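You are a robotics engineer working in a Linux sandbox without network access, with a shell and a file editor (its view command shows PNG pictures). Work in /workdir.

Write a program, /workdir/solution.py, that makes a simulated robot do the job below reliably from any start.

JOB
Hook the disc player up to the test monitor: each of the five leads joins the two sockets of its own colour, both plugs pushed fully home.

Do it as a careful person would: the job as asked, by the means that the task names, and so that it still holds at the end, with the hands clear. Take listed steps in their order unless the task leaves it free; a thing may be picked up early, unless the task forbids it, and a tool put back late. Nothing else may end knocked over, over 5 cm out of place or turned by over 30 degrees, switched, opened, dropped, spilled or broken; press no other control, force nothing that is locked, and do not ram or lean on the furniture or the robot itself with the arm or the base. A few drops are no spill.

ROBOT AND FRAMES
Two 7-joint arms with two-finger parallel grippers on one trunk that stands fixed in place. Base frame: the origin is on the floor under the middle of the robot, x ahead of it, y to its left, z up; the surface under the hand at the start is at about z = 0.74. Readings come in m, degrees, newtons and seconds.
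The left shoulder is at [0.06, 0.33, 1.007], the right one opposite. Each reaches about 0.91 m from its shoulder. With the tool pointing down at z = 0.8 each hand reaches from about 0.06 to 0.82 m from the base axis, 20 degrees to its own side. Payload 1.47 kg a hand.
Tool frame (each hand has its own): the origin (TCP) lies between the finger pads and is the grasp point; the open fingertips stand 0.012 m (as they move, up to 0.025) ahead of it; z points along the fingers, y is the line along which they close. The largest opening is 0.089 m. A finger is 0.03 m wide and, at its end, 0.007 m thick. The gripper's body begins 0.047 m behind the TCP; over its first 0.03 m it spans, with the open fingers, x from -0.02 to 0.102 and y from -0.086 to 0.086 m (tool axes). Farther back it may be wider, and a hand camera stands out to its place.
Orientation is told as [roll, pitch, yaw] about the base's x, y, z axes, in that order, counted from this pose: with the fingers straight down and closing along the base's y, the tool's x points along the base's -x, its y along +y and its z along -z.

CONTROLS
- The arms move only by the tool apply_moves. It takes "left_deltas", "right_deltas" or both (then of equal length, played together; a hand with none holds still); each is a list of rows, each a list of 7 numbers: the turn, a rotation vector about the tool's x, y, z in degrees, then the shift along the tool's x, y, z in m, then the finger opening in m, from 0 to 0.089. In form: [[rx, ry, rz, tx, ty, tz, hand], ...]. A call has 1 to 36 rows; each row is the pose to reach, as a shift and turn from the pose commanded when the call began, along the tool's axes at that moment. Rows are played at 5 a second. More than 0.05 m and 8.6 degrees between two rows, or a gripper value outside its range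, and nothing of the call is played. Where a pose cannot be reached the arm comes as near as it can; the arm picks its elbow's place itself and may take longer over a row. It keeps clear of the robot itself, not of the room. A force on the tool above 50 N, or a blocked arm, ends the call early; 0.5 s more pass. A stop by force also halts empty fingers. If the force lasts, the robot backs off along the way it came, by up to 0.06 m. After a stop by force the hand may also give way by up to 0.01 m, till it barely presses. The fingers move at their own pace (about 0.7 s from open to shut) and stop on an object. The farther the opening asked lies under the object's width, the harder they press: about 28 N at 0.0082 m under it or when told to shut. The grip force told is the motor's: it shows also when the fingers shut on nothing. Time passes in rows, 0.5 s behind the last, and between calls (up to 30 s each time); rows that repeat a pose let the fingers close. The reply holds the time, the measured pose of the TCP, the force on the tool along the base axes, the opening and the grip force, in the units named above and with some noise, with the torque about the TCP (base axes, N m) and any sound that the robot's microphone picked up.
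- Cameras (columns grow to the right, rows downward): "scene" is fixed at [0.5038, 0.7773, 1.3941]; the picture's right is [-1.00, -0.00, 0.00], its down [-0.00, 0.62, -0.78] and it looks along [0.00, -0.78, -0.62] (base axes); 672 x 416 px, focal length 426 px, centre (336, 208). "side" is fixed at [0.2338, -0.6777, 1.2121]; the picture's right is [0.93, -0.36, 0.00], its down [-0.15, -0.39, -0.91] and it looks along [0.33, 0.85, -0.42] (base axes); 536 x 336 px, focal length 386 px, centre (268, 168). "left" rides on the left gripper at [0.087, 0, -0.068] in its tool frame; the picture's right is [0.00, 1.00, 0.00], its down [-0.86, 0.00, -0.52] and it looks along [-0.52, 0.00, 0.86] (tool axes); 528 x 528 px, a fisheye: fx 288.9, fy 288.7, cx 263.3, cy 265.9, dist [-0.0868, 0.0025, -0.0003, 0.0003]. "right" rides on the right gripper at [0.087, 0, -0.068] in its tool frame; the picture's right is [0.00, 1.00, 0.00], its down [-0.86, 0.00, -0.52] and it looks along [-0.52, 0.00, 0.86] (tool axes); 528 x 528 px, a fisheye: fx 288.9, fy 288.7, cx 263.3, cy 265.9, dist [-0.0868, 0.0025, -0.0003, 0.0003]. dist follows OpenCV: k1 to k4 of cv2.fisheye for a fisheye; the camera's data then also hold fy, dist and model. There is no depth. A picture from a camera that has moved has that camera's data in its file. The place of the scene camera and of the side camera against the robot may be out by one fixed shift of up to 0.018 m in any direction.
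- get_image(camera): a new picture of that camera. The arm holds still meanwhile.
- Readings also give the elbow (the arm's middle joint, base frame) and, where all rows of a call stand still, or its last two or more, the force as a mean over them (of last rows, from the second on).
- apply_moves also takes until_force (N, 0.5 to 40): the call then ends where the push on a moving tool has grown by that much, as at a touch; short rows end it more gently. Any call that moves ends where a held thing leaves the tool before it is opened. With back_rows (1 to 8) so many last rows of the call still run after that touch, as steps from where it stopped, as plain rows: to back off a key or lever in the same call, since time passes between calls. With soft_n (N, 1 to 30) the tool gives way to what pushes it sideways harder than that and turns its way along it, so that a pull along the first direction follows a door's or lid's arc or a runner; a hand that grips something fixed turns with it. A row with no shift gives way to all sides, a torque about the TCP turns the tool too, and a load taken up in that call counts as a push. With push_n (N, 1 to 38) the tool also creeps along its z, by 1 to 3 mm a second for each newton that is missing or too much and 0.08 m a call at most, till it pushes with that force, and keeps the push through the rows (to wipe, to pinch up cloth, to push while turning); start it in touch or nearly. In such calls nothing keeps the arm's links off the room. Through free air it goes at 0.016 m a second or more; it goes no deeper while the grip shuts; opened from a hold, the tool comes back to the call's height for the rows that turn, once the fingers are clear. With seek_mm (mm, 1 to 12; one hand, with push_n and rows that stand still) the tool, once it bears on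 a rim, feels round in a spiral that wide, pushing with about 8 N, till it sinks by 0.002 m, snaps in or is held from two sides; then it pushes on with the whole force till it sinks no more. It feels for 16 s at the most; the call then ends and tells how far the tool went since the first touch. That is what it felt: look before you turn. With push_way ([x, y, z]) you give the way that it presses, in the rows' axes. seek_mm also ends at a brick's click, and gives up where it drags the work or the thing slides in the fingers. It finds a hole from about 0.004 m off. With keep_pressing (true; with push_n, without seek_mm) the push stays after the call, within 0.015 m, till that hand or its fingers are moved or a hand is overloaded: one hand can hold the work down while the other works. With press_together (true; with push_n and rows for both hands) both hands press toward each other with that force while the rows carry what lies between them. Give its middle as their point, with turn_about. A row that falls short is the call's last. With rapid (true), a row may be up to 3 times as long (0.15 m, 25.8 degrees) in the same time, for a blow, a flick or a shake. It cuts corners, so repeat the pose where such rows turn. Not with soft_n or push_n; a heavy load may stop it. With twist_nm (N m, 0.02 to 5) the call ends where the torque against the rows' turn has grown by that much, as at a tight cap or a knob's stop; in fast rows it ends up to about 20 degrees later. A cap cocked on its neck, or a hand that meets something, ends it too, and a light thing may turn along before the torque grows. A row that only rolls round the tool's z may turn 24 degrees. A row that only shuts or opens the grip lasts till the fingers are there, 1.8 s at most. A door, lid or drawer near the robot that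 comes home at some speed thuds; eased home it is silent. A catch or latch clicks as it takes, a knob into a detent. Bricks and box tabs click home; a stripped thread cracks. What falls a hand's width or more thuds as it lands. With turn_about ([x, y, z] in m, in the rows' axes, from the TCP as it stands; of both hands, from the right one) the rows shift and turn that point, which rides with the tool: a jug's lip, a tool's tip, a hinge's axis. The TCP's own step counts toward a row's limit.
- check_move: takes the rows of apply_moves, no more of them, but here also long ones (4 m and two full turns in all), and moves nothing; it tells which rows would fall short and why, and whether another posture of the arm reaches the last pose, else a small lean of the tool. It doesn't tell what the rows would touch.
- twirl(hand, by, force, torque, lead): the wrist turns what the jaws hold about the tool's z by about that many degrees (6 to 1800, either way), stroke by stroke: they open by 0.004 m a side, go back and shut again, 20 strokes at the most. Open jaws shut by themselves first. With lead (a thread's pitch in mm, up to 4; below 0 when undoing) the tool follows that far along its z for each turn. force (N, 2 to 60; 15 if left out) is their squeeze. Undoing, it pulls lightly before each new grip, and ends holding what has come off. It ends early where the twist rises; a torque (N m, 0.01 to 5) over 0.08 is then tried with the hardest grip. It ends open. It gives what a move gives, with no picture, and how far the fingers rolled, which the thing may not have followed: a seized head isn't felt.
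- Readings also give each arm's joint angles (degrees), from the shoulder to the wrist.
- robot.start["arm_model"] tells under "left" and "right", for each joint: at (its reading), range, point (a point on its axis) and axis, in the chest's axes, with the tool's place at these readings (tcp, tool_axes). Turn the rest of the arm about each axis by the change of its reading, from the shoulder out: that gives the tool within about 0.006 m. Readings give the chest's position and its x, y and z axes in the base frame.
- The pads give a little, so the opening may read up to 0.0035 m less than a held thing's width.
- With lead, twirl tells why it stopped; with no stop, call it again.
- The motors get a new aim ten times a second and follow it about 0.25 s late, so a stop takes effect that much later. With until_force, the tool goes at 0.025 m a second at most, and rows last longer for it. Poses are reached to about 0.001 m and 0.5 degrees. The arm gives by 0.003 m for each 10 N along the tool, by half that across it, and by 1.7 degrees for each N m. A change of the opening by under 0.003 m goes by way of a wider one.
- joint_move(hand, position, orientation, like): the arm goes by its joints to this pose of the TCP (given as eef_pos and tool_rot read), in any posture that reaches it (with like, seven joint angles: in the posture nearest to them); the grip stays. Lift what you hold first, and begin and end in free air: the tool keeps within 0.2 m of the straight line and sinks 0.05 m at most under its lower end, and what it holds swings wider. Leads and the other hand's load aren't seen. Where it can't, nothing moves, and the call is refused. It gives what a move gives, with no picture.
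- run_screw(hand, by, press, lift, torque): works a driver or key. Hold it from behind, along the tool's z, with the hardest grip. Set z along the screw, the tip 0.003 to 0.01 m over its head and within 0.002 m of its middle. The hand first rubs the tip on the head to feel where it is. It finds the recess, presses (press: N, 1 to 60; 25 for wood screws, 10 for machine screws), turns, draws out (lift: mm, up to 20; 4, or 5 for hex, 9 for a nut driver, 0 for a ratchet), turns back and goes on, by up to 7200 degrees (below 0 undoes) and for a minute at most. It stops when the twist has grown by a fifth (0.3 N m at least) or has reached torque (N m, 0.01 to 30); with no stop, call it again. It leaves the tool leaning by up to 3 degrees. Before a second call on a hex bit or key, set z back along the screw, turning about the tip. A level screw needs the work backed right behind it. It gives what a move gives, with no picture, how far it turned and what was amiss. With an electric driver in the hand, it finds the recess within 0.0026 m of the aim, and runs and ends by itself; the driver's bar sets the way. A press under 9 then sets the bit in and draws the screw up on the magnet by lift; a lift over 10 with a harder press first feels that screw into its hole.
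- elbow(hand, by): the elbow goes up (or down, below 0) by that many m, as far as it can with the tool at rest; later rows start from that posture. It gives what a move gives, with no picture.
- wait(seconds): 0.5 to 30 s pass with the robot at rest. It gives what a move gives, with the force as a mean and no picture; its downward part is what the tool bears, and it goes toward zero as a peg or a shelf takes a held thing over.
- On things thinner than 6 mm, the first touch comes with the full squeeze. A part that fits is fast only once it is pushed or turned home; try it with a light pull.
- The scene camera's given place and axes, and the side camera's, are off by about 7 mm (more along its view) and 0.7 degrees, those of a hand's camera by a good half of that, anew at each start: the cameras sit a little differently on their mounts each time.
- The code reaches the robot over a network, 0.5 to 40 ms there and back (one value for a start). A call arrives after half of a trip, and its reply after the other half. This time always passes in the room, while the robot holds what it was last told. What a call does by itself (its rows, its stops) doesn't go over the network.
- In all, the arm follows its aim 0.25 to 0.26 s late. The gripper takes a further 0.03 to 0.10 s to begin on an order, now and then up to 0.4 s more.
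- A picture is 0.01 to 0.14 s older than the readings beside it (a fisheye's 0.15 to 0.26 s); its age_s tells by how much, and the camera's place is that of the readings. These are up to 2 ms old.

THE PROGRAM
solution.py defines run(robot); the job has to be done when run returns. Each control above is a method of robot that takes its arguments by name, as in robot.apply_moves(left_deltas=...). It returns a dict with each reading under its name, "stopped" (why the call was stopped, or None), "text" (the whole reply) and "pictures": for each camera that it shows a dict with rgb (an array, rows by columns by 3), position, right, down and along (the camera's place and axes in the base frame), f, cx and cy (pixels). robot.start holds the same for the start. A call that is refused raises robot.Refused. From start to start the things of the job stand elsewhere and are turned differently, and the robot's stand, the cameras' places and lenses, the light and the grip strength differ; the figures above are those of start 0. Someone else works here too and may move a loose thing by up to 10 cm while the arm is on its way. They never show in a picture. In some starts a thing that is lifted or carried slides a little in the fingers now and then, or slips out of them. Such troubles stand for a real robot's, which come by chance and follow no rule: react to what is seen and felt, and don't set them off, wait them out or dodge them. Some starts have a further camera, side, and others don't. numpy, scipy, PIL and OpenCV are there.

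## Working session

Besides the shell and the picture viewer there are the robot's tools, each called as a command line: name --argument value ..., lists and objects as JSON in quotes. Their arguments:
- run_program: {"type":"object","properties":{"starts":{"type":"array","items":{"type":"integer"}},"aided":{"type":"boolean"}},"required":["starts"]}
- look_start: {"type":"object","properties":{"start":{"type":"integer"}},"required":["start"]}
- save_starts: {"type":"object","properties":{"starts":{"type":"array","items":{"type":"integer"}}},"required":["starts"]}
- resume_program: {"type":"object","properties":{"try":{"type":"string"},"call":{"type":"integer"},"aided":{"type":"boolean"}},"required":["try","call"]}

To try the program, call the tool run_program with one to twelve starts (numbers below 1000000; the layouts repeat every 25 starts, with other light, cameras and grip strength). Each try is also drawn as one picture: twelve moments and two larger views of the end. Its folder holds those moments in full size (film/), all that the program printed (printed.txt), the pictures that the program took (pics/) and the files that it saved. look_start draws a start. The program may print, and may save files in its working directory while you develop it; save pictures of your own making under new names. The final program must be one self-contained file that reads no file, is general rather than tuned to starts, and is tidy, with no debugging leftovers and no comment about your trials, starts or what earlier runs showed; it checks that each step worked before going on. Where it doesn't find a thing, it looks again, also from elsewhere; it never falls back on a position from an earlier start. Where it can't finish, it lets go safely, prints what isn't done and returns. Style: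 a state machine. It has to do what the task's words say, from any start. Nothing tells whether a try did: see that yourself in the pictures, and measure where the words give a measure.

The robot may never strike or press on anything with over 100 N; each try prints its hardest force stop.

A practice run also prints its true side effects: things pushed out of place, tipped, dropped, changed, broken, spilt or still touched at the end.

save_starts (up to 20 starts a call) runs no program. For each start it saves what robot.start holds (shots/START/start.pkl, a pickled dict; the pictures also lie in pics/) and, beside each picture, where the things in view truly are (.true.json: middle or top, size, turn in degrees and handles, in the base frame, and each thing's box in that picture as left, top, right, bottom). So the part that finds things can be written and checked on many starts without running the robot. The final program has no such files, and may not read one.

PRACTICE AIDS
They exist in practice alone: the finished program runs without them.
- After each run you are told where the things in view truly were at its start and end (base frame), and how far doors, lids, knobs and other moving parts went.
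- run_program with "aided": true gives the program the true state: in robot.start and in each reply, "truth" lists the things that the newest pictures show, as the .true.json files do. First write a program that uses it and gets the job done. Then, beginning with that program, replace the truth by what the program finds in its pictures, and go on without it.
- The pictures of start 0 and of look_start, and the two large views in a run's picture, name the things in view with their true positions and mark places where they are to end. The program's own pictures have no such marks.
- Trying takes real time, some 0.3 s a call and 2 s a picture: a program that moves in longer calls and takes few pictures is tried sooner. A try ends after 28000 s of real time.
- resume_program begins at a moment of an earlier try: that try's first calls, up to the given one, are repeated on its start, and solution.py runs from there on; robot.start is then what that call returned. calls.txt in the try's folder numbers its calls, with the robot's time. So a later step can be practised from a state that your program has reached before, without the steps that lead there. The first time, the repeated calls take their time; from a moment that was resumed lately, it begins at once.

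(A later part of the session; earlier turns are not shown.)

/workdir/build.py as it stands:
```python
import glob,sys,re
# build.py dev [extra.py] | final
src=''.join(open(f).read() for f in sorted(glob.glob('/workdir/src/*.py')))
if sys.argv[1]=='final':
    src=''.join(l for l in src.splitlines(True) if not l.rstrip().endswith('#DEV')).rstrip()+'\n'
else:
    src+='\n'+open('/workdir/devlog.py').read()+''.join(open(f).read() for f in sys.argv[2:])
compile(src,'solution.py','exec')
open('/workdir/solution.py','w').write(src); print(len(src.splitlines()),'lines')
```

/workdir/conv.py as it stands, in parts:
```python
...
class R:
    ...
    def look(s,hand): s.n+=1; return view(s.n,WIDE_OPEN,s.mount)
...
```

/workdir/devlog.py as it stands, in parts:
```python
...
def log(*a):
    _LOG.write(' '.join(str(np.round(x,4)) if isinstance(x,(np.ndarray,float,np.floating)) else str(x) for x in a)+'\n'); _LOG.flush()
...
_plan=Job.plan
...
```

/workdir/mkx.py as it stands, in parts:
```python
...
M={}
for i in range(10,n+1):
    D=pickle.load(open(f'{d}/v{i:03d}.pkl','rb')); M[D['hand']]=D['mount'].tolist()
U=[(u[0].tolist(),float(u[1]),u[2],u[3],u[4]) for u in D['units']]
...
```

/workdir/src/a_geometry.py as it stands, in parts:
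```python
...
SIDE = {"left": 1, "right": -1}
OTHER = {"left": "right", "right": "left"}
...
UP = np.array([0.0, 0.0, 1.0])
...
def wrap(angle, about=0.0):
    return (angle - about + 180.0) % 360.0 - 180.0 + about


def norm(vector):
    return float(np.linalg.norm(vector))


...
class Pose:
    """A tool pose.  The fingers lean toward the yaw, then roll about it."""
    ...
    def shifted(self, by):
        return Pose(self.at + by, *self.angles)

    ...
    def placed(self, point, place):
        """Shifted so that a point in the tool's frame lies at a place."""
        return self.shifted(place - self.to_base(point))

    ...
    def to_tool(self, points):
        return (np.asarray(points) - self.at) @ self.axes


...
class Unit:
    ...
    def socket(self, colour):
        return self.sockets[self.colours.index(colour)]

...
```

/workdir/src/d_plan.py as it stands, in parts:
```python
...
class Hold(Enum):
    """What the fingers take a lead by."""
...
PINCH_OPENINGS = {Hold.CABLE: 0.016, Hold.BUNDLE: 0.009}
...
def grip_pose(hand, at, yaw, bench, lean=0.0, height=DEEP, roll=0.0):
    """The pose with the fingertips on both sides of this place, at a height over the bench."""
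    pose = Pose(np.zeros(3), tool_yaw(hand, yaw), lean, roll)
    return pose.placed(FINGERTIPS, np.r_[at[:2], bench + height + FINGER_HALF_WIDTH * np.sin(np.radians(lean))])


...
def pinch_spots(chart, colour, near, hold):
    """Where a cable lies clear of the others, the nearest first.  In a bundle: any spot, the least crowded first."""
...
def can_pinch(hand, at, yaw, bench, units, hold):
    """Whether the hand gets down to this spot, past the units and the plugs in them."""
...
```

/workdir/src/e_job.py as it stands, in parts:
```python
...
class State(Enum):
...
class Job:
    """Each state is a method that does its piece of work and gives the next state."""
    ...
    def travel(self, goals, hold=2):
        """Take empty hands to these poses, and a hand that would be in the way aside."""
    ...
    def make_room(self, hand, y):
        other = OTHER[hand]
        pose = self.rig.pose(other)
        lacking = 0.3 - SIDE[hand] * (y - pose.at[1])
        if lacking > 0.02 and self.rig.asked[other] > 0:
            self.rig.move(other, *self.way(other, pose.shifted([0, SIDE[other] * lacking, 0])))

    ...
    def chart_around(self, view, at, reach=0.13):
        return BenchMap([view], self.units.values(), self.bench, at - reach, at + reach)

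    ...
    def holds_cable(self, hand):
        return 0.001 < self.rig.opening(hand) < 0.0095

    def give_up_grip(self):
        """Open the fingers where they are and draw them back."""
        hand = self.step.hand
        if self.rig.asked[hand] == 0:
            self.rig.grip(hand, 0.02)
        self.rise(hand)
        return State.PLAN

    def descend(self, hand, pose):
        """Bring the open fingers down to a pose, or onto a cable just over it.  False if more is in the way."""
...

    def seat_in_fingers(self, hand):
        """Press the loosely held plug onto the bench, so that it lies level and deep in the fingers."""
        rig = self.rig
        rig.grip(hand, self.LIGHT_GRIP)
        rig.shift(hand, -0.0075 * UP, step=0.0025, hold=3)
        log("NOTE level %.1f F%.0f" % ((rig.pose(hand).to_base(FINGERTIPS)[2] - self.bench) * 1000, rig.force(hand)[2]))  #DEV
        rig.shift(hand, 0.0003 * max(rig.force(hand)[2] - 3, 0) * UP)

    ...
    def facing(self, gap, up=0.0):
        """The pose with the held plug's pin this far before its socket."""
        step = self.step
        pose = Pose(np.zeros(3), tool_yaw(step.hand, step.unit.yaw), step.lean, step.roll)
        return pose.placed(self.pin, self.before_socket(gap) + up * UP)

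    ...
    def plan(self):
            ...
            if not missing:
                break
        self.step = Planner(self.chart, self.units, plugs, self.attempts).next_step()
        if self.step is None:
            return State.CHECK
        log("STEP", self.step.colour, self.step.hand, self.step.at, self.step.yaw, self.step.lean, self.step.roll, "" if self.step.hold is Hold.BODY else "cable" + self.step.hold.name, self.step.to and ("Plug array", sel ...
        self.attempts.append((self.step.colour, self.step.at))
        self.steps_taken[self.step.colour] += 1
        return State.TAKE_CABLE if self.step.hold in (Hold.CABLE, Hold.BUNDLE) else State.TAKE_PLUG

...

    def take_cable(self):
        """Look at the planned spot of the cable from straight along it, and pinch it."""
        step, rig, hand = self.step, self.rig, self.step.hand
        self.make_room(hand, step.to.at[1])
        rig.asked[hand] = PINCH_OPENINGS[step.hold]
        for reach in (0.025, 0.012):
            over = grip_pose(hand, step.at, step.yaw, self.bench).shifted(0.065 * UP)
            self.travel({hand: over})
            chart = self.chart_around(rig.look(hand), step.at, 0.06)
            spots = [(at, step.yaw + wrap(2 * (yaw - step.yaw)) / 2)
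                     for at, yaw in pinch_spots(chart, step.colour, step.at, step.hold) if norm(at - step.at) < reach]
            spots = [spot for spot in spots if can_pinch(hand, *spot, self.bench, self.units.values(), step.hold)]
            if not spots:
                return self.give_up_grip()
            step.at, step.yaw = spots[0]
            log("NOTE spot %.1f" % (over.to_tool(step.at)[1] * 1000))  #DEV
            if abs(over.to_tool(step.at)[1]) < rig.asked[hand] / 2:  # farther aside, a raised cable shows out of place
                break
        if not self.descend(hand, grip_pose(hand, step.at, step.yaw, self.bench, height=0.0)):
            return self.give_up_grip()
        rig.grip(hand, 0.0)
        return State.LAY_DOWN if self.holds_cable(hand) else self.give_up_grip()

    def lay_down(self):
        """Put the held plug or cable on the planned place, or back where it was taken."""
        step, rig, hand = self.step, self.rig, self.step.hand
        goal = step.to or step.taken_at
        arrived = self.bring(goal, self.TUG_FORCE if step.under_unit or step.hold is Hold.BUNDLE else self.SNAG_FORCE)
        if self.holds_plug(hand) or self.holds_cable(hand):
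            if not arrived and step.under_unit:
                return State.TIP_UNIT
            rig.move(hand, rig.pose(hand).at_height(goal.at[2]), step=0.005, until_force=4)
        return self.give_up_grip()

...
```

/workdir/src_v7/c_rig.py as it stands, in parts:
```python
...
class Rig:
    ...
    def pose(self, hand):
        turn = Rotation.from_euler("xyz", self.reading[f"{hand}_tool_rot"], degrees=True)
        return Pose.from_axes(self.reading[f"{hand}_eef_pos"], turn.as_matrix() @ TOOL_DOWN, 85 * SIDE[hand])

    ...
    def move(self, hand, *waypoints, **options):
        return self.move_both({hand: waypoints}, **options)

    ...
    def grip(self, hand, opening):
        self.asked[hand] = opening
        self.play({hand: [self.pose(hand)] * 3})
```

View /workdir/v/a.png

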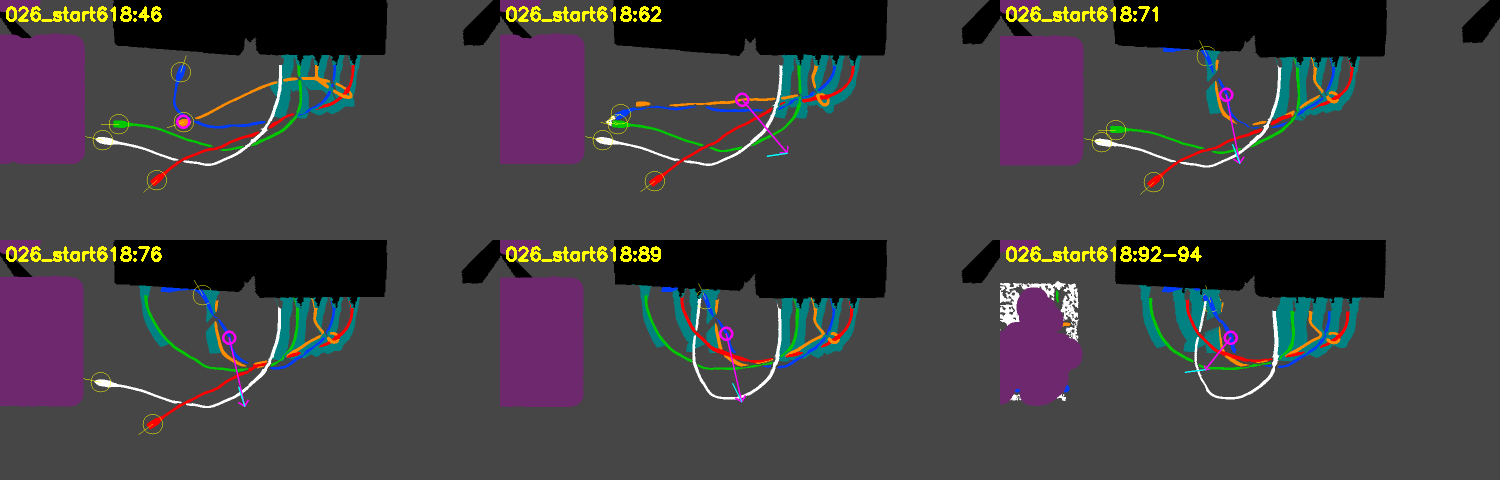

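```bash
cd /workdir && python3 - <<'EOF'
J='src/e_job.py'
s=open(J).read()
a=s.index('    def take_cable(self):'); b=s.index('    def lay_down(self):')
s=s[:a]+'''    def take_cable(self):
        """Look at the planned spot of the cable from straight along it, and pinch it."""
        step, rig, hand = self.step, self.rig, self.step.hand
        self.make_room(hand, step.to.at[1])
        rig.asked[hand] = PINCH_OPENINGS[Hold.CABLE]
        for reach in (0.025, 0.012):
            over = grip_pose(hand, step.at, step.yaw, self.bench).shifted(0.065 * UP)
            self.travel({hand: over})
            pinch = next(self.pinches_near(rig.look(hand), reach), None)
            if pinch is None:
                return self.give_up_grip()
            step.hold, step.at, step.yaw = pinch
            rig.asked[hand] = PINCH_OPENINGS[step.hold]
            log("NOTE spot %s %.1f" % (step.hold.name, over.to_tool(step.at)[1] * 1000))  #DEV
            if abs(over.to_tool(step.at)[1]) < rig.asked[hand] / 2:  # farther aside, a raised cable shows out of place
                break
        if not self.descend(hand, grip_pose(hand, step.at, step.yaw, self.bench, height=0.0)):
            return self.give_up_grip()
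        rig.grip(hand, 0.0)
        return State.LAY_DOWN if self.holds_cable(hand) else self.give_up_grip()

'''+s[b:]
s=s.replace('''    def seat_in_fingers(self, hand):''','''    def pinches_near(self, view, reach):
        """Ways to pinch the cable within reach of the planned spot, the best first: hold, place and yaw."""
        step = self.step
        chart = self.chart_around(view, step.at, 0.06)
        for hold in PINCH_OPENINGS:
            for at, yaw in pinch_spots(chart, step.colour, step.at, hold):
                yaw = step.yaw + wrap(2 * (yaw - step.yaw)) / 2
                if norm(at - step.at) < reach and can_pinch(step.hand, at, yaw, self.bench, self.units.values(), hold):
                    yield hold, at, yaw

    def seat_in_fingers(self, hand):''')
s=s.replace("return State.TAKE_CABLE if self.step.hold in (Hold.CABLE, Hold.BUNDLE) else","return State.TAKE_CABLE if self.step.hold in PINCH_OPENINGS else")
open(J,'w').write(s)
s=open('mkx.py').read()
s=s.replace("for i in range(10,n+1):\n","import os\nfor i in range(10,n+1):\n    if not os.path.exists(f'{d}/v{i:03d}.pkl'): continue\n")
open('mkx.py','w').write(s)
EOF
awk '$4=="get_image"{n++; if(n==69||n==87||n==88) print n, $0}' runs/026_start618/calls.txt; python3 mkx.py 026_start618 89 12 && python3 build.py dev x4.py
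```

```text
69 293 537.4 s get_image
87 381 701.6 s get_image
88 383 704.6 s get_image
1820 lines
```

resume_program --try "026_start618" --call 382 --aided true

```text
start 618: the program ran to its end; ended at 1148 s after 266 calls; force stops 0; side effects: none; picture: runs/027_start618/film.png
truly, at the start (base frame, m): red phono lead middle [0.436, 0.01, 0.743]; red plug middle [0.437, 0.262, 0.746], turned 12.0 degrees; red plug middle [0.44, -0.241, 0.746], turned 29.0 degrees; white phono lead middle [0.475, 0.151, 0.743]; white plug middle [0.504, 0.401, 0.746], turned 13.0 degrees; white plug middle [0.458, -0.1, 0.746], turned 6.0 degrees; green phono lead middle [0.536, 0.164, 0.743]; green plug middle [0.544, 0.416, 0.746], turned 16.0 degrees; green plug middle [0.533, -0.087, 0.746], turned 11.0 degrees; orange phono lead middle [0.645, 0.063, 0.743]; orange plug middle [0.604, 0.31, 0.746], turned 31.0 degrees; orange plug middle [0.69, -0.184, 0.746], turned 24.0 degrees; blue phono lead middle [0.626, 0.077, 0.744]; blue plug middle [0.671, 0.325, 0.746], turned -10.0 degrees; blue plug middle [0.61, -0.173, 0.746], turned 171.0 degrees; blue damper middle [0.503, 0.526, 0.753], turned -90.0 degrees
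truly, at the end (base frame, m): red phono lead middle [0.597, 0.139, 0.752]; red plug middle [0.701, 0.298, 0.772], turned 90.0 degrees; red plug middle [0.674, -0.049, 0.772], turned -17.0 degrees; white phono lead middle [0.562, 0.189, 0.753]; white plug middle [0.7, 0.265, 0.772], turned -127.0 degrees; white plug middle [0.675, 0.083, 0.772], turned -88.0 degrees; green phono lead middle [0.584, 0.208, 0.752]; green plug middle [0.702, 0.364, 0.772], turned -89.0 degrees; green plug middle [0.675, 0.05, 0.772], turned 89.0 degrees; orange phono lead middle [0.566, 0.095, 0.751]; orange plug middle [0.583, 0.2, 0.75], turned -119.0 degrees; orange plug middle [0.675, 0.017, 0.772], turned -91.0 degrees; blue phono lead middle [0.597, 0.171, 0.752]; blue plug middle [0.701, 0.331, 0.772], turned 125.0 degrees; blue plug middle [0.674, -0.016, 0.772], turned 77.0 degrees; blue damper middle [0.503, 0.526, 0.753], turned -90.0 degrees
Not done: the orange lead is not home in the player.
sim 1147.7 real 2257 {'READY_ARMS': 1, 'FIND_UNITS': 1, 'PLAN': 13, 'TAKE_PLUG': 8, 'LAY_DOWN': 4, 'CARRY': 4, 'INSERT': 4, 'RELEASE': 8, 'CHECK': 1, 'RESEAT': 4, 'TAKE_CABLE': 3}
```

```bash
cd /workdir && python3 lg.py '027_start618' | cut -c1-330
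```

```text
#5 v1 blue l 0.582 0.232 0.746 -12 0.000 0.000 COVERED TO 0.550 0.195 96 (25,046,) L3.0F8 LAY_DOWN
#21 v4 blue l 0.560 0.212 0.746 36 0.000 0.000 (25,046,) L-0.2F4 v6 d7 seat -1.04/0.96 CHECK seat -8.065e+01/0.94 seat -103.67/0.0 seat -81.11/0.9 seat 0.34/0.96 seat -76.39/0.91 seat -0.17/0.96 seat 5.23/0.97 seat 4.85/0.96 seat 6.84/0.97 seat 5.64/0.93 RESEAT seat 0.47/0.97 RESEAT seat 0.52/0.96 RESEAT seat 0.49/0.96 RESEAT se
#102 v19 white l 0.518 0.439 0.746 72 0.000 -0.000 (25,046,) L-0.2F4 v21 d8 seat 0.09/0.97
#129 v24 orange l 0.602 0.238 0.744 111 0.000 0.000 CABLE TO 0.580 0.299 89 <NOTE spot CABLE 0.4 #132 v25> LAY_DOWN
#143 v27 orange l 0.626 0.307 0.746 6 0.000 0.000 PIN TO 0.615 0.420 84 <GIVE UP take_plug+23 #146 v28>
#149 v30 orange l 0.628 0.309 0.746 12 0.000 0.000 COVERED TO 0.611 0.384 84 (25,046,) L3.0F12 LAY_DOWN
#166 v33 orange l 0.636 0.341 0.746 36 0.000 0.000 PIN TO 0.636 0.430 81 <NOTE phantom #169 v34> miss1@v36 miss1@v38 miss1@v40
#177 v40 red l 0.434 0.351 0.746 120 0.000 -0.000 (25,046,) L-0.2F10 v42 d7 seat -0.58/0.97 miss1@v45 miss1@v47 miss1@v49
#210 v49 orange l 0.598 0.223 0.744 104 0.000 0.000 CABLE TO 0.481 0.145 104 <NOTE spot CABLE -0.9 #214 v50> LAY_DOWN
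#225 v52 green l 0.552 0.449 0.746 78 0.000 0.000 (25,046,) L-0.1F6 v54 d7 seat -0.11/0.97
#253 v57 orange l 0.521 0.224 0.744 16 0.000 0.000 BUNDLE TO 0.384 0.255 16 <NOTE spot BUNDLE 0.2 #256 v58> <GIVE UP take_cable+19 #263 v58>
```

```bash
cd /workdir && cat > x7.py <<'EOF'

import random as _rnd
_carry=Job.carry
_CAP=4200
def _dropping(s):
    n=s.rounds[State.CARRY]
    if n==1: _rnd.seed(round(s.robot.start['left_eef_pos'][0]*1e4)); s._drop=_rnd.choice([4,5,6,7,8])
    step=s.step; hand=step.hand; unit=step.unit
    if s._drop and n>=s._drop and not step.tries and unit.plugged and step.colour in s.units[OTHER[hand]].plugged:
        s._drop=0; now=s.rig.pose(hand); lifted=now.shifted(0.05*UP)
        turn=_rnd.choice([0,35,60,75]); goal=s.facing(0.015,0.07)
        goal=Pose(goal.at,goal.yaw+SIDE[hand]*turn,goal.lean*(turn==0),goal.roll*(turn==0))
        place=unit.socket(step.colour)-(0.014+0.02*np.cos(np.radians(turn)))*unit.inward+0.05*UP
        goal=goal.placed(s.held_middle,place)
        s.rig.move(hand,lifted,s.facing(0.07,0.06),goal,step=0.025,until_force=5)
        s.rig.grip(hand,0.03); s.rig.grip(hand,0.0); log('NOTE DROP',turn)
        return s.give_up_grip()
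    return _carry(s)
Job.carry=_dropping
def _capped(s):
    if _tm.time()-_T0>_CAP or s.rig.reading['time']-s.robot.start['time']>1400:
        print('DEV CAP'); return State.DONE
    return _plan(s)
Job.plan=_capped
EOF
python3 build.py dev x7.py
```

```text
1832 lines
```

run_program --starts '[168,170,172,175,177,179,181,183,185,187]' --aided true

```text
start 168: the program ran to its end; ended at 765 s after 410 calls; force stops 0; side effects: none; picture: runs/028_start168/film.png
truly, at the start (base frame, m): red phono lead middle [0.436, 0.01, 0.743]; red plug middle [0.437, 0.262, 0.746], turned 12.0 degrees; red plug middle [0.44, -0.241, 0.746], turned 29.0 degrees; white phono lead middle [0.475, 0.151, 0.743]; white plug middle [0.504, 0.401, 0.746], turned 13.0 degrees; white plug middle [0.458, -0.1, 0.746], turned 6.0 degrees; green phono lead middle [0.536, 0.164, 0.743]; green plug middle [0.544, 0.416, 0.746], turned 16.0 degrees; green plug middle [0.533, -0.087, 0.746], turned 11.0 degrees; orange phono lead middle [0.645, 0.063, 0.743]; orange plug middle [0.604, 0.31, 0.746], turned 31.0 degrees; orange plug middle [0.69, -0.184, 0.746], turned 24.0 degrees; blue phono lead middle [0.626, 0.077, 0.744]; blue plug middle [0.671, 0.325, 0.746], turned -10.0 degrees; blue plug middle [0.61, -0.173, 0.746], turned 171.0 degrees
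truly, at the end (base frame, m): red phono lead middle [0.587, 0.134, 0.756]; red plug middle [0.686, 0.304, 0.772], turned -162.0 degrees; red plug middle [0.674, -0.05, 0.772], turned -45.0 degrees; white phono lead middle [0.552, 0.187, 0.753]; white plug middle [0.684, 0.271, 0.772], turned 154.0 degrees; white plug middle [0.675, 0.082, 0.772], turned 88.0 degrees; green phono lead middle [0.579, 0.21, 0.752]; green plug middle [0.69, 0.37, 0.772], turned -166.0 degrees; green plug middle [0.675, 0.049, 0.772], turned 90.0 degrees; orange phono lead middle [0.598, 0.096, 0.753]; orange plug middle [0.682, 0.238, 0.772], turned 86.0 degrees; orange plug middle [0.674, 0.016, 0.772], turned 96.0 degrees; blue phono lead middle [0.592, 0.156, 0.755]; blue plug middle [0.688, 0.337, 0.772], turned 88.0 degrees; blue plug middle [0.674, -0.017, 0.772], turned 28.0 degrees; blue damper middle [0.503, 0.526, 0.753], turned -90.0 degrees
All five leads are home at both ends.
sim 764.9 real 1854 {'READY_ARMS': 1, 'FIND_UNITS': 1, 'CALIBRATE': 1, 'PLAN': 16, 'TAKE_CABLE': 2, 'LAY_DOWN': 4, 'TAKE_PLUG': 13, 'CARRY': 13, 'INSERT': 12, 'RELEASE': 10, 'CHECK': 1}

start 170: the program ran to its end; ended at 571 s after 321 calls; force stops 0; side effects: none; picture: runs/028_start170/film.png
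truly, at the start (base frame, m): red phono lead middle [0.505, -0.015, 0.744]; red plug middle [0.474, 0.228, 0.746], turned 150.0 degrees; red plug middle [0.566, -0.256, 0.746], turned -172.0 degrees; white phono lead middle [0.444, 0.031, 0.743]; white plug middle [0.452, 0.282, 0.746], turned 13.0 degrees; white plug middle [0.44, -0.221, 0.746], turned 9.0 degrees; green phono lead middle [0.514, 0.039, 0.744]; green plug middle [0.553, 0.286, 0.746], turned 6.0 degrees; green plug middle [0.477, -0.21, 0.746], turned 173.0 degrees; orange phono lead middle [0.533, 0.082, 0.743]; orange plug middle [0.495, 0.328, 0.746], turned 121.0 degrees; orange plug middle [0.569, -0.163, 0.746], turned 30.0 degrees; blue phono lead middle [0.656, -0.007, 0.743]; blue plug middle [0.627, 0.242, 0.746], turned 18.0 degrees; blue plug middle [0.691, -0.256, 0.746], turned 27.0 degrees; blue damper middle [0.503, 0.476, 0.753], turned -90.0 degrees
truly, at the end (base frame, m): red phono lead middle [0.583, 0.064, 0.757]; red plug middle [0.69, 0.231, 0.772], turned 100.0 degrees; red plug middle [0.68, -0.111, 0.772], turned -70.0 degrees; white phono lead middle [0.559, 0.116, 0.756]; white plug middle [0.691, 0.198, 0.772], turned 96.0 degrees; white plug middle [0.687, 0.021, 0.772], turned 86.0 degrees; green phono lead middle [0.575, 0.144, 0.755]; green plug middle [0.687, 0.297, 0.772], turned -87.0 degrees; green plug middle [0.685, -0.012, 0.772], turned -92.0 degrees; orange phono lead middle [0.566, 0.083, 0.753]; orange plug middle [0.693, 0.165, 0.772], turned -113.0 degrees; orange plug middle [0.684, -0.045, 0.772], turned 81.0 degrees; blue phono lead middle [0.584, 0.096, 0.753]; blue plug middle [0.688, 0.264, 0.772], turned 120.0 degrees; blue plug middle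 [0.682, -0.078, 0.772], turned -66.0 degrees; blue damper middle [0.503, 0.476, 0.753], turned -90.0 degrees
All five leads are home at both ends.
sim 570.7 real 1252 {'READY_ARMS': 1, 'FIND_UNITS': 1, 'CALIBRATE': 1, 'PLAN': 12, 'TAKE_PLUG': 11, 'CARRY': 11, 'INSERT': 10, 'RELEASE': 10, 'CHECK': 1}

start 172: the program ran to its end; ended at 609 s after 332 calls; force stops 0; side effects: none; picture: runs/028_start172/film.png
truly, at the start (base frame, m): red phono lead middle [0.466, 0.097, 0.744]; red plug middle [0.456, 0.347, 0.746], turned 42.0 degrees; red plug middle [0.48, -0.153, 0.746], turned 49.0 degrees; white phono lead middle [0.476, 0.045, 0.743]; white plug middle [0.509, 0.294, 0.746], turned 1.0 degrees; white plug middle [0.445, -0.205, 0.746], turned 3.0 degrees; green phono lead middle [0.578, -0.005, 0.743]; green plug middle [0.659, 0.228, 0.747], turned 78.0 degrees; green plug middle [0.53, -0.248, 0.746], turned -5.0 degrees; orange phono lead middle [0.617, 0.0, 0.744]; orange plug middle [0.599, 0.251, 0.746], turned 5.0 degrees; orange plug middle [0.645, -0.249, 0.746], turned 49.0 degrees; blue phono lead middle [0.64, 0.127, 0.743]; blue plug middle [0.613, 0.376, 0.746], turned 13.0 degrees; blue plug middle [0.67, -0.121, 0.746], turned 35.0 degrees; blue damper middle [0.503, 0.476, 0.753], turned -90.0 degrees
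truly, at the end (base frame, m): red phono lead middle [0.592, 0.073, 0.759]; red plug middle [0.691, 0.248, 0.772], turned -90.0 degrees; red plug middle [0.689, -0.105, 0.772], turned -92.0 degrees; white phono lead middle [0.564, 0.115, 0.754]; white plug middle [0.693, 0.215, 0.772], turned 92.0 degrees; white plug middle [0.694, 0.027, 0.772], turned -91.0 degrees; green phono lead middle [0.588, 0.152, 0.754]; green plug middle [0.689, 0.314, 0.772], turned 95.0 degrees; green plug middle [0.692, -0.006, 0.772], turned 86.0 degrees; orange phono lead middle [0.584, 0.07, 0.752]; orange plug middle [0.694, 0.182, 0.772], turned 93.0 degrees; orange plug middle [0.692, -0.039, 0.772], turned 82.0 degrees; blue phono lead middle [0.593, 0.11, 0.754]; blue plug middle [0.69, 0.281, 0.772], turned -115.0 degrees; blue plug middle [0.691, -0.072, 0.772], turned -91.0 degrees; blue damper middle [0.503, 0.476, 0.753], turned -90.0 degrees
All five leads are home at both ends.
sim 609.2 real 1315 {'READY_ARMS': 1, 'FIND_UNITS': 1, 'CALIBRATE': 1, 'PLAN': 13, 'TAKE_PLUG': 11, 'CARRY': 11, 'INSERT': 10, 'RELEASE': 10, 'TAKE_CABLE': 1, 'LAY_DOWN': 1, 'CHECK': 1}

start 175: the program ran to its end; ended at 570 s after 315 calls; force stops 0; side effects: none; picture: runs/028_start175/film.png
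truly, at the start (base frame, m): red phono lead middle [0.446, 0.116, 0.744]; red plug middle [0.428, 0.367, 0.746], turned 9.0 degrees; red plug middle [0.505, -0.126, 0.747], turned 112.0 degrees; white phono lead middle [0.433, -0.009, 0.743]; white plug middle [0.412, 0.237, 0.746], turned 16.0 degrees; white plug middle [0.485, -0.251, 0.746], turned 44.0 degrees; green phono lead middle [0.487, 0.061, 0.743]; green plug middle [0.551, 0.303, 0.746], turned 1.0 degrees; green plug middle [0.433, -0.185, 0.747], turned 75.0 degrees; orange phono lead middle [0.521, 0.031, 0.744]; orange plug middle [0.486, 0.274, 0.746], turned 8.0 degrees; orange plug middle [0.581, -0.209, 0.746], turned -180.0 degrees; blue phono lead middle [0.645, 0.139, 0.743]; blue plug middle [0.632, 0.39, 0.746], turned 14.0 degrees; blue plug middle [0.662, -0.112, 0.746], turned 23.0 degrees; blue damper middle [0.503, 0.476, 0.753], turned -90.0 degrees
truly, at the end (base frame, m): red phono lead middle [0.576, 0.051, 0.758]; red plug middle [0.678, 0.228, 0.772], turned -81.0 degrees; red plug middle [0.68, -0.111, 0.772], turned -92.0 degrees; white phono lead middle [0.553, 0.105, 0.757]; white plug middle [0.683, 0.195, 0.772], turned -81.0 degrees; white plug middle [0.684, 0.021, 0.772], turned 85.0 degrees; green phono lead middle [0.563, 0.137, 0.755]; green plug middle [0.668, 0.293, 0.772], turned 99.0 degrees; green plug middle [0.683, -0.012, 0.772], turned 86.0 degrees; orange phono lead middle [0.558, 0.06, 0.753]; orange plug middle [0.688, 0.163, 0.772], turned -121.0 degrees; orange plug middle [0.682, -0.045, 0.772], turned -10.0 degrees; blue phono lead middle [0.574, 0.089, 0.753]; blue plug middle [0.673, 0.26, 0.772], turned -131.0 degrees; blue plug middle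 [0.681, -0.078, 0.772], turned -91.0 degrees; blue damper middle [0.503, 0.476, 0.753], turned -90.0 degrees
All five leads are home at both ends.
sim 569.5 real 1241 {'READY_ARMS': 1, 'FIND_UNITS': 1, 'CALIBRATE': 1, 'PLAN': 12, 'TAKE_PLUG': 11, 'CARRY': 11, 'INSERT': 10, 'RELEASE': 10, 'CHECK': 1}

start 177: the program ran to its end; ended at 654 s after 369 calls; force stops 0; side effects: none; picture: runs/028_start177/film.png
truly, at the start (base frame, m): red phono lead middle [0.46, -0.065, 0.743]; red plug middle [0.414, 0.183, 0.746], turned 24.0 degrees; red plug middle [0.476, -0.315, 0.746], turned 25.0 degrees; white phono lead middle [0.486, 0.022, 0.743]; white plug middle [0.469, 0.273, 0.746], turned 166.0 degrees; white plug middle [0.503, -0.229, 0.746], turned 4.0 degrees; green phono lead middle [0.517, 0.007, 0.743]; green plug middle [0.509, 0.248, 0.746], turned 146.0 degrees; green plug middle [0.537, -0.233, 0.746], turned 156.0 degrees; orange phono lead middle [0.495, -0.039, 0.745]; orange plug middle [0.535, 0.202, 0.746], turned 147.0 degrees; orange plug middle [0.514, -0.288, 0.746], turned 2.0 degrees; blue phono lead middle [0.631, 0.044, 0.743]; blue plug middle [0.611, 0.295, 0.746], turned 16.0 degrees; blue plug middle [0.657, -0.206, 0.746], turned 25.0 degrees; blue damper middle [0.503, 0.376, 0.753], turned -90.0 degrees
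truly, at the end (base frame, m): red phono lead middle [0.582, -0.044, 0.761]; red plug middle [0.67, 0.132, 0.772], turned 177.0 degrees; red plug middle [0.695, -0.214, 0.772], turned -100.0 degrees; white phono lead middle [0.553, -0.005, 0.754]; white plug middle [0.673, 0.099, 0.772], turned 142.0 degrees; white plug middle [0.69, -0.082, 0.772], turned 93.0 degrees; green phono lead middle [0.569, 0.039, 0.754]; green plug middle [0.665, 0.198, 0.772], turned -137.0 degrees; green plug middle [0.691, -0.115, 0.772], turned 88.0 degrees; orange phono lead middle [0.558, -0.043, 0.753]; orange plug middle [0.675, 0.066, 0.772], turned 142.0 degrees; orange plug middle [0.692, -0.148, 0.772], turned 15.0 degrees; blue phono lead middle [0.583, -0.01, 0.753]; blue plug middle [0.667, 0.165, 0.772], turned -102.0 degrees; blue plug middle [0.693, -0.181, 0.772], turned -6.0 degrees; blue damper middle [0.503, 0.376, 0.753], turned -90.0 degrees
All five leads are home at both ends.
sim 654.4 real 1381 {'READY_ARMS': 1, 'FIND_UNITS': 1, 'CALIBRATE': 1, 'PLAN': 17, 'TAKE_PLUG': 15, 'CARRY': 11, 'INSERT': 10, 'RELEASE': 10, 'TAKE_CABLE': 1, 'LAY_DOWN': 1, 'CHECK': 1}

start 179: the program ran to its end; ended at 22 s after 20 calls; force stops 0; side effects: none; picture: runs/028_start179/film.png
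truly, at the start (base frame, m): red phono lead middle [0.417, -0.136, 0.743]; red plug middle [0.365, 0.11, 0.746], turned 23.0 degrees; red plug middle [0.473, -0.381, 0.746], turned 27.0 degrees; white phono lead middle [0.616, -0.114, 0.744]; white plug middle [0.664, 0.132, 0.746], turned -12.0 degrees; white plug middle [0.589, -0.364, 0.746], turned 172.0 degrees; green phono lead middle [0.558, 0.056, 0.743]; green plug middle [0.569, 0.307, 0.746], turned 15.0 degrees; green plug middle [0.553, -0.196, 0.746], turned 11.0 degrees; orange phono lead middle [0.589, 0.012, 0.743]; orange plug middle [0.6, 0.263, 0.746], turned 7.0 degrees; orange plug middle [0.583, -0.24, 0.746], turned 14.0 degrees; blue phono lead middle [0.626, -0.025, 0.743]; blue plug middle [0.639, 0.225, 0.746], turned 6.0 degrees; blue plug middle [0.619, -0.274, 0.746], turned 13.0 degrees; blue damper middle [0.503, 0.376, 0.753], turned -90.0 degrees
truly, at the end (base frame, m): red phono lead middle [0.417, -0.136, 0.743]; red plug middle [0.365, 0.11, 0.746], turned 23.0 degrees; red plug middle [0.473, -0.381, 0.746], turned 27.0 degrees; white phono lead middle [0.616, -0.114, 0.744]; white plug middle [0.664, 0.132, 0.746], turned -12.0 degrees; white plug middle [0.589, -0.364, 0.746], turned 172.0 degrees; green phono lead middle [0.558, 0.056, 0.743]; green plug middle [0.569, 0.307, 0.746], turned 15.0 degrees; green plug middle [0.553, -0.196, 0.746], turned 11.0 degrees; orange phono lead middle [0.589, 0.012, 0.743]; orange plug middle [0.6, 0.263, 0.746], turned 7.0 degrees; orange plug middle [0.583, -0.24, 0.746], turned 14.0 degrees; blue phono lead middle [0.626, -0.025, 0.743]; blue plug middle [0.639, 0.225, 0.746], turned 6.0 degrees; blue plug middle [0.619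, -0.274, 0.746], turned 13.0 degrees; test monitor middle [0.773, -0.142, 0.844], turned -96.0 degrees
Traceback (most recent call last):
  File "solution.py", line 1804, in _guarded
    try: _run(s)
         ~~~~^^^
  File "solution.py", line 1200, in run
    state = getattr(self, state.value)()
  File "solution.py", line 1538, in calibrate
    if not all(fit_mount(views[hand], unit) is not None and read_row(views[hand], unit)
           ~~~^^^^^^^^^^^^^^^^^^^^^^^^^^^^^^^^^^^^^^^^^^^^^^^^^^^^^^^^^^^^^^^^^^^^^^^^^
  File "solution.py", line 1538, in <genexpr>
    if not all(fit_mount(views[hand], unit) is not None and read_row(views[hand], unit)
               ~~~~~~~~~^^^^^^^^^^^^^^^^^^^
  File "solution.py", line 439, in fit_mount
    log("calibrate", (guess * 1000).round(1).tolist(), (finger_errors(views[0], fingers) * 1000).round(1)[[1,4,12,-6]].tolist(), [len(o) for _, o in rims], "fit", np.median(misses).round(2), np.mean(misses < 1.5).round(2))  #DEV
                                                       ~~~~~~~~~~~~~~~~~~~~~~~~~~~~~~~~~~~~~~~~~~~~~~~~~~^^^^^^^^^^^^^
IndexError: index 12 is out of bounds for axis 0 with size 11

sim 21.7 real 55 {'READY_ARMS': 1, 'FIND_UNITS': 1, 'CALIBRATE': 1}

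start 181: the program ran to its end; ended at 599 s after 337 calls; force stops 0; side effects: none; picture: runs/028_start181/film.png
truly, at the start (base frame, m): red phono lead middle [0.48, -0.077, 0.743]; red plug middle [0.457, 0.173, 0.746], turned 17.0 degrees; red plug middle [0.508, -0.327, 0.746], turned 21.0 degrees; white phono lead middle [0.438, -0.11, 0.743]; white plug middle [0.419, 0.141, 0.746], turned 24.0 degrees; white plug middle [0.461, -0.36, 0.746], turned 19.0 degrees; green phono lead middle [0.641, -0.13, 0.746]; green plug middle [0.622, 0.122, 0.746], turned -178.0 degrees; green plug middle [0.643, -0.382, 0.746], turned -2.0 degrees; orange phono lead middle [0.634, -0.021, 0.743]; orange plug middle [0.67, 0.228, 0.746], turned -4.0 degrees; orange plug middle [0.608, -0.272, 0.746], turned -33.0 degrees; blue phono lead middle [0.617, -0.029, 0.744]; blue plug middle [0.63, 0.215, 0.746], turned 140.0 degrees; blue plug middle [0.638, -0.275, 0.746], turned 177.0 degrees; blue damper middle [0.503, 0.376, 0.753], turned -90.0 degrees
truly, at the end (base frame, m): red phono lead middle [0.588, -0.041, 0.756]; red plug middle [0.696, 0.124, 0.772], turned 94.0 degrees; red plug middle [0.69, -0.209, 0.772], turned -14.0 degrees; white phono lead middle [0.563, 0.015, 0.757]; white plug middle [0.698, 0.092, 0.772], turned -104.0 degrees; white plug middle [0.689, -0.078, 0.772], turned 2.0 degrees; green phono lead middle [0.584, 0.027, 0.758]; green plug middle [0.692, 0.19, 0.772], turned -47.0 degrees; green plug middle [0.689, -0.111, 0.772], turned 91.0 degrees; orange phono lead middle [0.591, -0.014, 0.753]; orange plug middle [0.7, 0.059, 0.772], turned -88.0 degrees; orange plug middle [0.689, -0.144, 0.772],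 turned 91.0 degrees; blue phono lead middle [0.59, -0.003, 0.754]; blue plug middle [0.694, 0.157, 0.772], turned 111.0 degrees; blue plug middle [0.69, -0.176, 0.772], turned 77.0 degrees; blue damper middle [0.503, 0.376, 0.753], turned -90.0 degrees
All five leads are home at both ends.
sim 598.9 real 1270 {'READY_ARMS': 1, 'FIND_UNITS': 1, 'CALIBRATE': 1, 'PLAN': 12, 'TAKE_PLUG': 11, 'CARRY': 11, 'INSERT': 10, 'RELEASE': 11, 'RESEAT': 1, 'CHECK': 1}

start 183: the program ran to its end; ended at 589 s after 332 calls; force stops 0; side effects: none; picture: runs/028_start183/film.png
truly, at the start (base frame, m): red phono lead middle [0.479, -0.035, 0.744]; red plug middle [0.474, 0.21, 0.746], turned 77.0 degrees; red plug middle [0.538, -0.278, 0.746], turned 11.0 degrees; white phono lead middle [0.46, 0.106, 0.743]; white plug middle [0.422, 0.35, 0.746], turned 34.0 degrees; white plug middle [0.472, -0.134, 0.746], turned 88.0 degrees; green phono lead middle [0.541, 0.118, 0.743]; green plug middle [0.525, 0.369, 0.746], turned 21.0 degrees; green plug middle [0.562, -0.133, 0.746], turned 17.0 degrees; orange phono lead middle [0.597, 0.131, 0.743]; orange plug middle [0.595, 0.383, 0.746], turned 11.0 degrees; orange plug middle [0.604, -0.12, 0.746], turned 19.0 degrees; blue phono lead middle [0.659, 0.139, 0.743]; blue plug middle [0.674, 0.39, 0.746], turned 8.0 degrees; blue plug middle [0.648, -0.113, 0.746], turned 17.0 degrees; test monitor middle [0.79, -0.038, 0.844], turned -88.0 degrees
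truly, at the end (base frame, m): red phono lead middle [0.598, 0.068, 0.76]; red plug middle [0.702, 0.239, 0.772], turned -178.0 degrees; red plug middle [0.694, -0.107, 0.772], turned 73.0 degrees; white phono lead middle [0.567, 0.122, 0.755]; white plug middle [0.702, 0.206, 0.772], turned -90.0 degrees; white plug middle [0.689, 0.025, 0.772], turned 88.0 degrees; green phono lead middle [0.588, 0.152, 0.755]; green plug middle [0.702, 0.305, 0.772], turned -152.0 degrees; green plug middle [0.691, -0.008, 0.772], turned 90.0 degrees; orange phono lead middle [0.575, 0.085, 0.753]; orange plug middle [0.703, 0.173, 0.772], turned 124.0 degrees; orange plug middle [0.692, -0.041, 0.772], turned 91.0 degrees; blue phono lead middle [0.601, 0.101, 0.751]; blue plug middle [0.702, 0.272, 0.772], turned -164.0 degrees; blue plug middle [0.693, -0.074, 0.772], turned -23.0 degrees; blue damper middle [0.503, 0.476, 0.753], turned -90.0 degrees
All five leads are home at both ends.
sim 588.9 real 1306 {'READY_ARMS': 1, 'FIND_UNITS': 1, 'CALIBRATE': 1, 'PLAN': 13, 'TAKE_PLUG': 12, 'CARRY': 11, 'INSERT': 10, 'RELEASE': 10, 'LAY_DOWN': 1, 'CHECK': 1}

start 185: the program ran to its end; ended at 556 s after 314 calls; force stops 0; side effects: none; picture: runs/028_start185/film.png
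truly, at the start (base frame, m): red phono lead middle [0.43, 0.064, 0.743]; red plug middle [0.429, 0.315, 0.746], turned 9.0 degrees; red plug middle [0.445, -0.187, 0.746], turned 19.0 degrees; white phono lead middle [0.438, 0.029, 0.744]; white plug middle [0.496, 0.274, 0.746], turned 169.0 degrees; white plug middle [0.399, -0.219, 0.746], turned 1.0 degrees; green phono lead middle [0.572, 0.026, 0.743]; green plug middle [0.559, 0.277, 0.746], turned 18.0 degrees; green plug middle [0.59, -0.225, 0.746], turned 14.0 degrees; orange phono lead middle [0.591, 0.15, 0.743]; orange plug middle [0.583, 0.401, 0.746], turned 12.0 degrees; orange plug middle [0.603, -0.102, 0.746], turned 21.0 degrees; blue phono lead middle [0.639, 0.087, 0.743]; blue plug middle [0.628, 0.339, 0.746], turned 14.0 degrees; blue plug middle [0.655, -0.164, 0.746], turned 23.0 degrees; blue damper middle [0.503, 0.476, 0.753], turned -90.0 degrees
truly, at the end (base frame, m): red phono lead middle [0.572, 0.068, 0.76]; red plug middle [0.663, 0.236, 0.772], turned 100.0 degrees; red plug middle [0.684, -0.104, 0.772], turned 90.0 degrees; white phono lead middle [0.543, 0.117, 0.754]; white plug middle [0.662, 0.203, 0.772], turned 171.0 degrees; white plug middle [0.682, 0.028, 0.772], turned 89.0 degrees; green phono lead middle [0.574, 0.131, 0.755]; green plug middle [0.665, 0.302, 0.772], turned 88.0 degrees; green plug middle [0.683, -0.005, 0.772], turned 90.0 degrees; orange phono lead middle [0.548, 0.082, 0.754]; orange plug middle [0.66, 0.17, 0.772], turned -177.0 degrees; orange plug middle [0.683, -0.038, 0.772], turned 65.0 degrees; blue phono lead middle [0.574, 0.101, 0.754]; blue plug middle [0.664, 0.269, 0.772], turned 89.0 degrees; blue plug middle [0.683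, -0.071, 0.772], turned 33.0 degrees; blue damper middle [0.503, 0.476, 0.753], turned -90.0 degrees
All five leads are home at both ends.
sim 555.8 real 1175 {'READY_ARMS': 1, 'FIND_UNITS': 1, 'CALIBRATE': 1, 'PLAN': 12, 'TAKE_PLUG': 11, 'CARRY': 11, 'INSERT': 10, 'RELEASE': 10, 'CHECK': 1}

start 187: the program ran to its end; ended at 574 s after 318 calls; force stops 0; side effects: none; picture: runs/028_start187/film.png
truly, at the start (base frame, m): red phono lead middle [0.456, -0.03, 0.743]; red plug middle [0.488, 0.219, 0.746], turned 4.0 degrees; red plug middle [0.428, -0.28, 0.746], turned 8.0 degrees; white phono lead middle [0.544, -0.035, 0.743]; white plug middle [0.553, 0.216, 0.746], turned 13.0 degrees; white plug middle [0.54, -0.287, 0.746], turned 9.0 degrees; green phono lead middle [0.594, -0.018, 0.743]; green plug middle [0.592, 0.234, 0.746], turned 20.0 degrees; green plug middle [0.59, -0.269, 0.746], turned 8.0 degrees; orange phono lead middle [0.623, 0.059, 0.743]; orange plug middle [0.625, 0.311, 0.746], turned 13.0 degrees; orange plug middle [0.624, -0.192, 0.746], turned 21.0 degrees; blue phono lead middle [0.694, -0.02, 0.743]; blue plug middle [0.677, 0.231, 0.746], turned 15.0 degrees; blue plug middle [0.716, -0.271, 0.746], turned 24.0 degrees; blue damper middle [0.553, 0.426, 0.753], turned -90.0 degrees
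truly, at the end (base frame, m): red phono lead middle [0.616, 0.015, 0.761]; red plug middle [0.73, 0.181, 0.772], turned -121.0 degrees; red plug middle [0.709, -0.155, 0.772], turned -21.0 degrees; white phono lead middle [0.59, 0.07, 0.755]; white plug middle [0.732, 0.148, 0.772], turned 139.0 degrees; white plug middle [0.706, -0.023, 0.772], turned 90.0 degrees; green phono lead middle [0.614, 0.08, 0.758]; green plug middle [0.726, 0.247, 0.772], turned -86.0 degrees; green plug middle [0.707, -0.056, 0.772], turned 94.0 degrees; orange phono lead middle [0.608, 0.041, 0.752]; orange plug middle [0.735, 0.115, 0.772], turned 95.0 degrees; orange plug middle [0.708, -0.089, 0.772], turned 92.0 degrees; blue phono lead middle [0.617, 0.05, 0.752]; blue plug middle [0.728, 0.214, 0.772], turned 94.0 degrees; blue plug middle [0.709, -0.122, 0.772], turned -21.0 degrees; blue damper middle [0.553, 0.426, 0.753], turned -90.0 degrees
All five leads are home at both ends.
sim 574.1 real 1183 {'READY_ARMS': 1, 'FIND_UNITS': 1, 'CALIBRATE': 1, 'PLAN': 12, 'TAKE_PLUG': 11, 'CARRY': 11, 'INSERT': 10, 'RELEASE': 10, 'CHECK': 1}
```

```bash
cd /workdir && for s in 168 172 177 183; do echo "== $s"; python3 lg.py "028_start$s" | cut -c1-190 | grep -A5 DROP; done; for s in 170 175 181 185 187; do echo "== $s"; python3 lg.py "028_start$s" | cut -c1-190 | grep -A1 DROP; done; grep -n "calibrate\|^row\|^rims" runs/028_start179/log.txt | cut -c1-200 | head; grep -n 'log("calibrate"' src/b_vision.py | cut -c1-80
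```

```text
== 168
#261 v54 blue l 0.663 0.302 0.746 48 0.000 0.000 (18,046,-14.0) L2.7F9 <NOTE DROP 60 #276 v55> <GIVE UP _dropping+12 #276 v55>
#279 v57 blue l 0.648 0.315 0.744 78 0.000 0.000 CABLE TO 0.622 0.313 82 <NOTE spot CABLE 6.5 #282 v58> LAY_DOWN
#293 v60 blue l 0.651 0.358 0.746 42 0.000 0.000 (25,046,) L0.4F5 v62 d2 d6 seat -1.1/0.96
#323 v65 green l 0.544 0.414 0.746 72 0.000 0.000 (25,046,) L0.1F3 v67 d8 seat -0.74/0.97
#350 v70 white l 0.514 0.434 0.746 72 0.000 -0.000 (25,046,) L0.1F3 v72 d1 d9 seat -0.61/0.97
#378 v75 red l 0.427 0.352 0.746 120 0.000 -0.000 (25,046,) L-0.2F5 v77 d3 d9 seat -0.27/0.97 CHECK seat -0.03/0.97 seat -1.2/0.96 seat 0.75/0.96 seat 0.26/0.98 seat -0.7/0.96 seat -0.45/0.9
== 172
#215 v48 white l 0.532 0.371 0.747 72 0.000 -0.000 (25,046,) L-0.7F6 <NOTE DROP 60 #230 v49> <GIVE UP _dropping+12 #230 v49>
#233 v51 white l 0.642 0.228 0.745 36 0.000 0.000 CABLE TO 0.594 0.315 90 <NOTE spot CABLE 1.4 #236 v52> LAY_DOWN
#247 v54 white l 0.626 0.363 0.747 42 0.000 -0.000 (25,046,) L-0.0F5 v56 d9 seat -0.96/0.97
#274 v59 red l 0.458 0.351 0.747 96 0.000 -0.000 (25,046,) L-0.7F5 v61 d6 seat 0.1/0.97
#302 v64 red r 0.481 -0.151 0.747 -102 0.000 0.000 (25,046,) L-0.8F6 v66 d9 seat -0.34/0.97 CHECK seat 0.3/0.97 seat -0.67/0.96 seat -0.03/0.97 seat 0.96/0.96 seat -0.68/0.96 seat -0.42/0.97
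== 177
#213 v48 white r 0.501 -0.235 0.747 -90 0.000 0.000 (18,046,) L-0.6F4 <NOTE DROP 60 #228 v49> <GIVE UP _dropping+12 #228 v49>
#231 v51 red l 0.415 0.181 0.747 108 0.000 -0.000 (25,046,) L-0.5F9 v53 d6 seat -0.47/0.96
#262 v56 white r 0.664 -0.131 0.747 -30 0.000 0.000 COVERED TO 0.614 -0.232 -83 (25,046,) <GIVE UP take_plug+27 #267 v57>
#269 v59 white r 0.662 -0.129 0.747 -30 0.000 0.000 COVERED TO 0.614 -0.232 -83 (25,046,) <GIVE UP take_plug+27 #275 v60>
#277 v62 white r 0.662 -0.129 0.747 -30 0.000 0.000 COVERED TO 0.614 -0.232 -83 (25,046,) <GIVE UP take_plug+27 #283 v63>
#285 v65 white r 0.664 -0.131 0.747 -30 0.000 0.000 COVERED TO 0.614 -0.232 -83 (25,046,) <GIVE UP take_plug+27 #291 v66>
== 183
#213 v48 red l 0.476 0.220 0.747 66 0.000 -0.000 (25,046,) !STOP(#222) L-0.5F-1 (thud) <NOTE DROP 0 #227 v49> <GIVE UP _dropping+12 #227 v49>
#231 v51 white l 0.420 0.359 0.747 114 0.000 -0.000 (25,046,) L-0.5F7 v53 d9 seat -0.94/0.97
#258 v56 white r 0.482 -0.139 0.747 -138 8 10 (25,067,) L1.5F6 v58 d9 seat 0.15/0.96
#285 v61 red l 0.650 0.243 0.747 30 0.000 0.000 COVERED TO 0.511 0.255 103 (21,046,) L2.8F11 LAY_DOWN
#302 v64 red l 0.510 0.260 0.747 90 0.000 -0.000 (25,046,) L-0.3F7 v66 d9 seat -0.64/0.97 CHECK seat -0.14/0.96 seat -0.59/0.96 seat 0.38/0.97 seat 1.12/0.97 seat -0.6/0.96 seat -1.12/0.96 s
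== 170
#132 v33 red l 0.476 0.257 0.746 84 0.000 -0.000 (21,046,) L-0.2F6 <NOTE DROP 35 #147 v34> <GIVE UP _dropping+12 #147 v34>
#150 v36 red l 0.666 0.237 0.746 42 0.000 -0.000 (25,046,) L-0.2F6 v38 d3 d5 seat -0.61/0.96
== 175
#103 v28 orange l 0.485 0.314 0.747 78 0.000 -0.000 (25,046,) L-0.5F4 (thud) <NOTE DROP 35 #118 v29> <GIVE UP _dropping+12 #118 v29>
#121 v31 orange l 0.675 0.172 0.747 6 0.000 -0.000 (25,046,) L-0.5F3 v33 d8 seat -0.58/0.96
== 181
#157 v38 red l 0.457 0.177 0.747 96 0.000 -0.000 (25,046,) L-0.4F7 <NOTE DROP 0 #172 v39> <GIVE UP _dropping+12 #172 v39>
#176 v41 red l 0.666 0.131 0.747 48 0.000 -0.000 (25,046,) L1.3F6 v43 d-0 d-0 <NOTE sought [ 5.2    -0.8315  4.0639] #197 v43> d5 <NOTE no snap [-20.7   1.4   8.1] #203 v43> <NOTE no snap [-
== 185
#157 v38 blue l 0.632 0.335 0.747 66 0.000 -0.000 (25,046,) L-0.6F6 <NOTE DROP 60 #172 v39> <GIVE UP _dropping+12 #172 v39>
#175 v41 blue l 0.636 0.300 0.747 48 0.000 -0.000 (25,046,) L-0.3F7 v43 d8 seat -0.52/0.96
== 187
#157 v38 blue l 0.683 0.273 0.746 60 0.000 -0.000 (25,046,) L0.1F4 (thud) <NOTE DROP 35 #172 v39> <GIVE UP _dropping+12 #172 v39>
#175 v41 blue l 0.711 0.237 0.746 30 0.000 -0.000 (18,046,) L0.5F6 v43 d7 seat -0.67/0.97
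24:calibrate [-0.1, -1.2, 2.9, -3.9, -3.7, -3.1, 701.1, 147.0, 772.3, -975.7] [-0.7, -0.2, -1.4, 0.7] [240, 147, 240, 172, 208] fit 0.16 1.0
25:rims [  5. 175. 178. 192. 240.]
26:rims [176. 183. 192. 240. 223.]
27:rims [183. 192. 240. 224.   6.]
28:row ('orange', 'white', 'red', 'blue', 'green') [1. 1. 1. 1. 1.]
35:  File "solution.py", line 1538, in calibrate
44:    log("calibrate", (guess * 1000).round(1).tolist(), (finger_errors(views[0], fingers) * 1000).round(1)[[1,4,12,-6]].tolist(), [len(o) for _, o in rims], "fit", np.median(misses).round(2), np.mea
257:    log("calibrate", (guess * 1000).round(1).tolist(), (finger_errors(views[
```

```bash
cd /workdir && python3 sh.py '028_start179' 2,3,4,5,6,7,8,9,10,11 5 0.55 2>&1 | tail -2; cat sh.py
```

```text
from dev import *
d=glob.glob('runs/'+sys.argv[1])[-1]
sheet(d,eval('list(np.r_[%s])'%sys.argv[2]),int(sys.argv[3]) if len(sys.argv)>3 else 4,float(sys.argv[4]) if len(sys.argv)>4 else 0.8)
```

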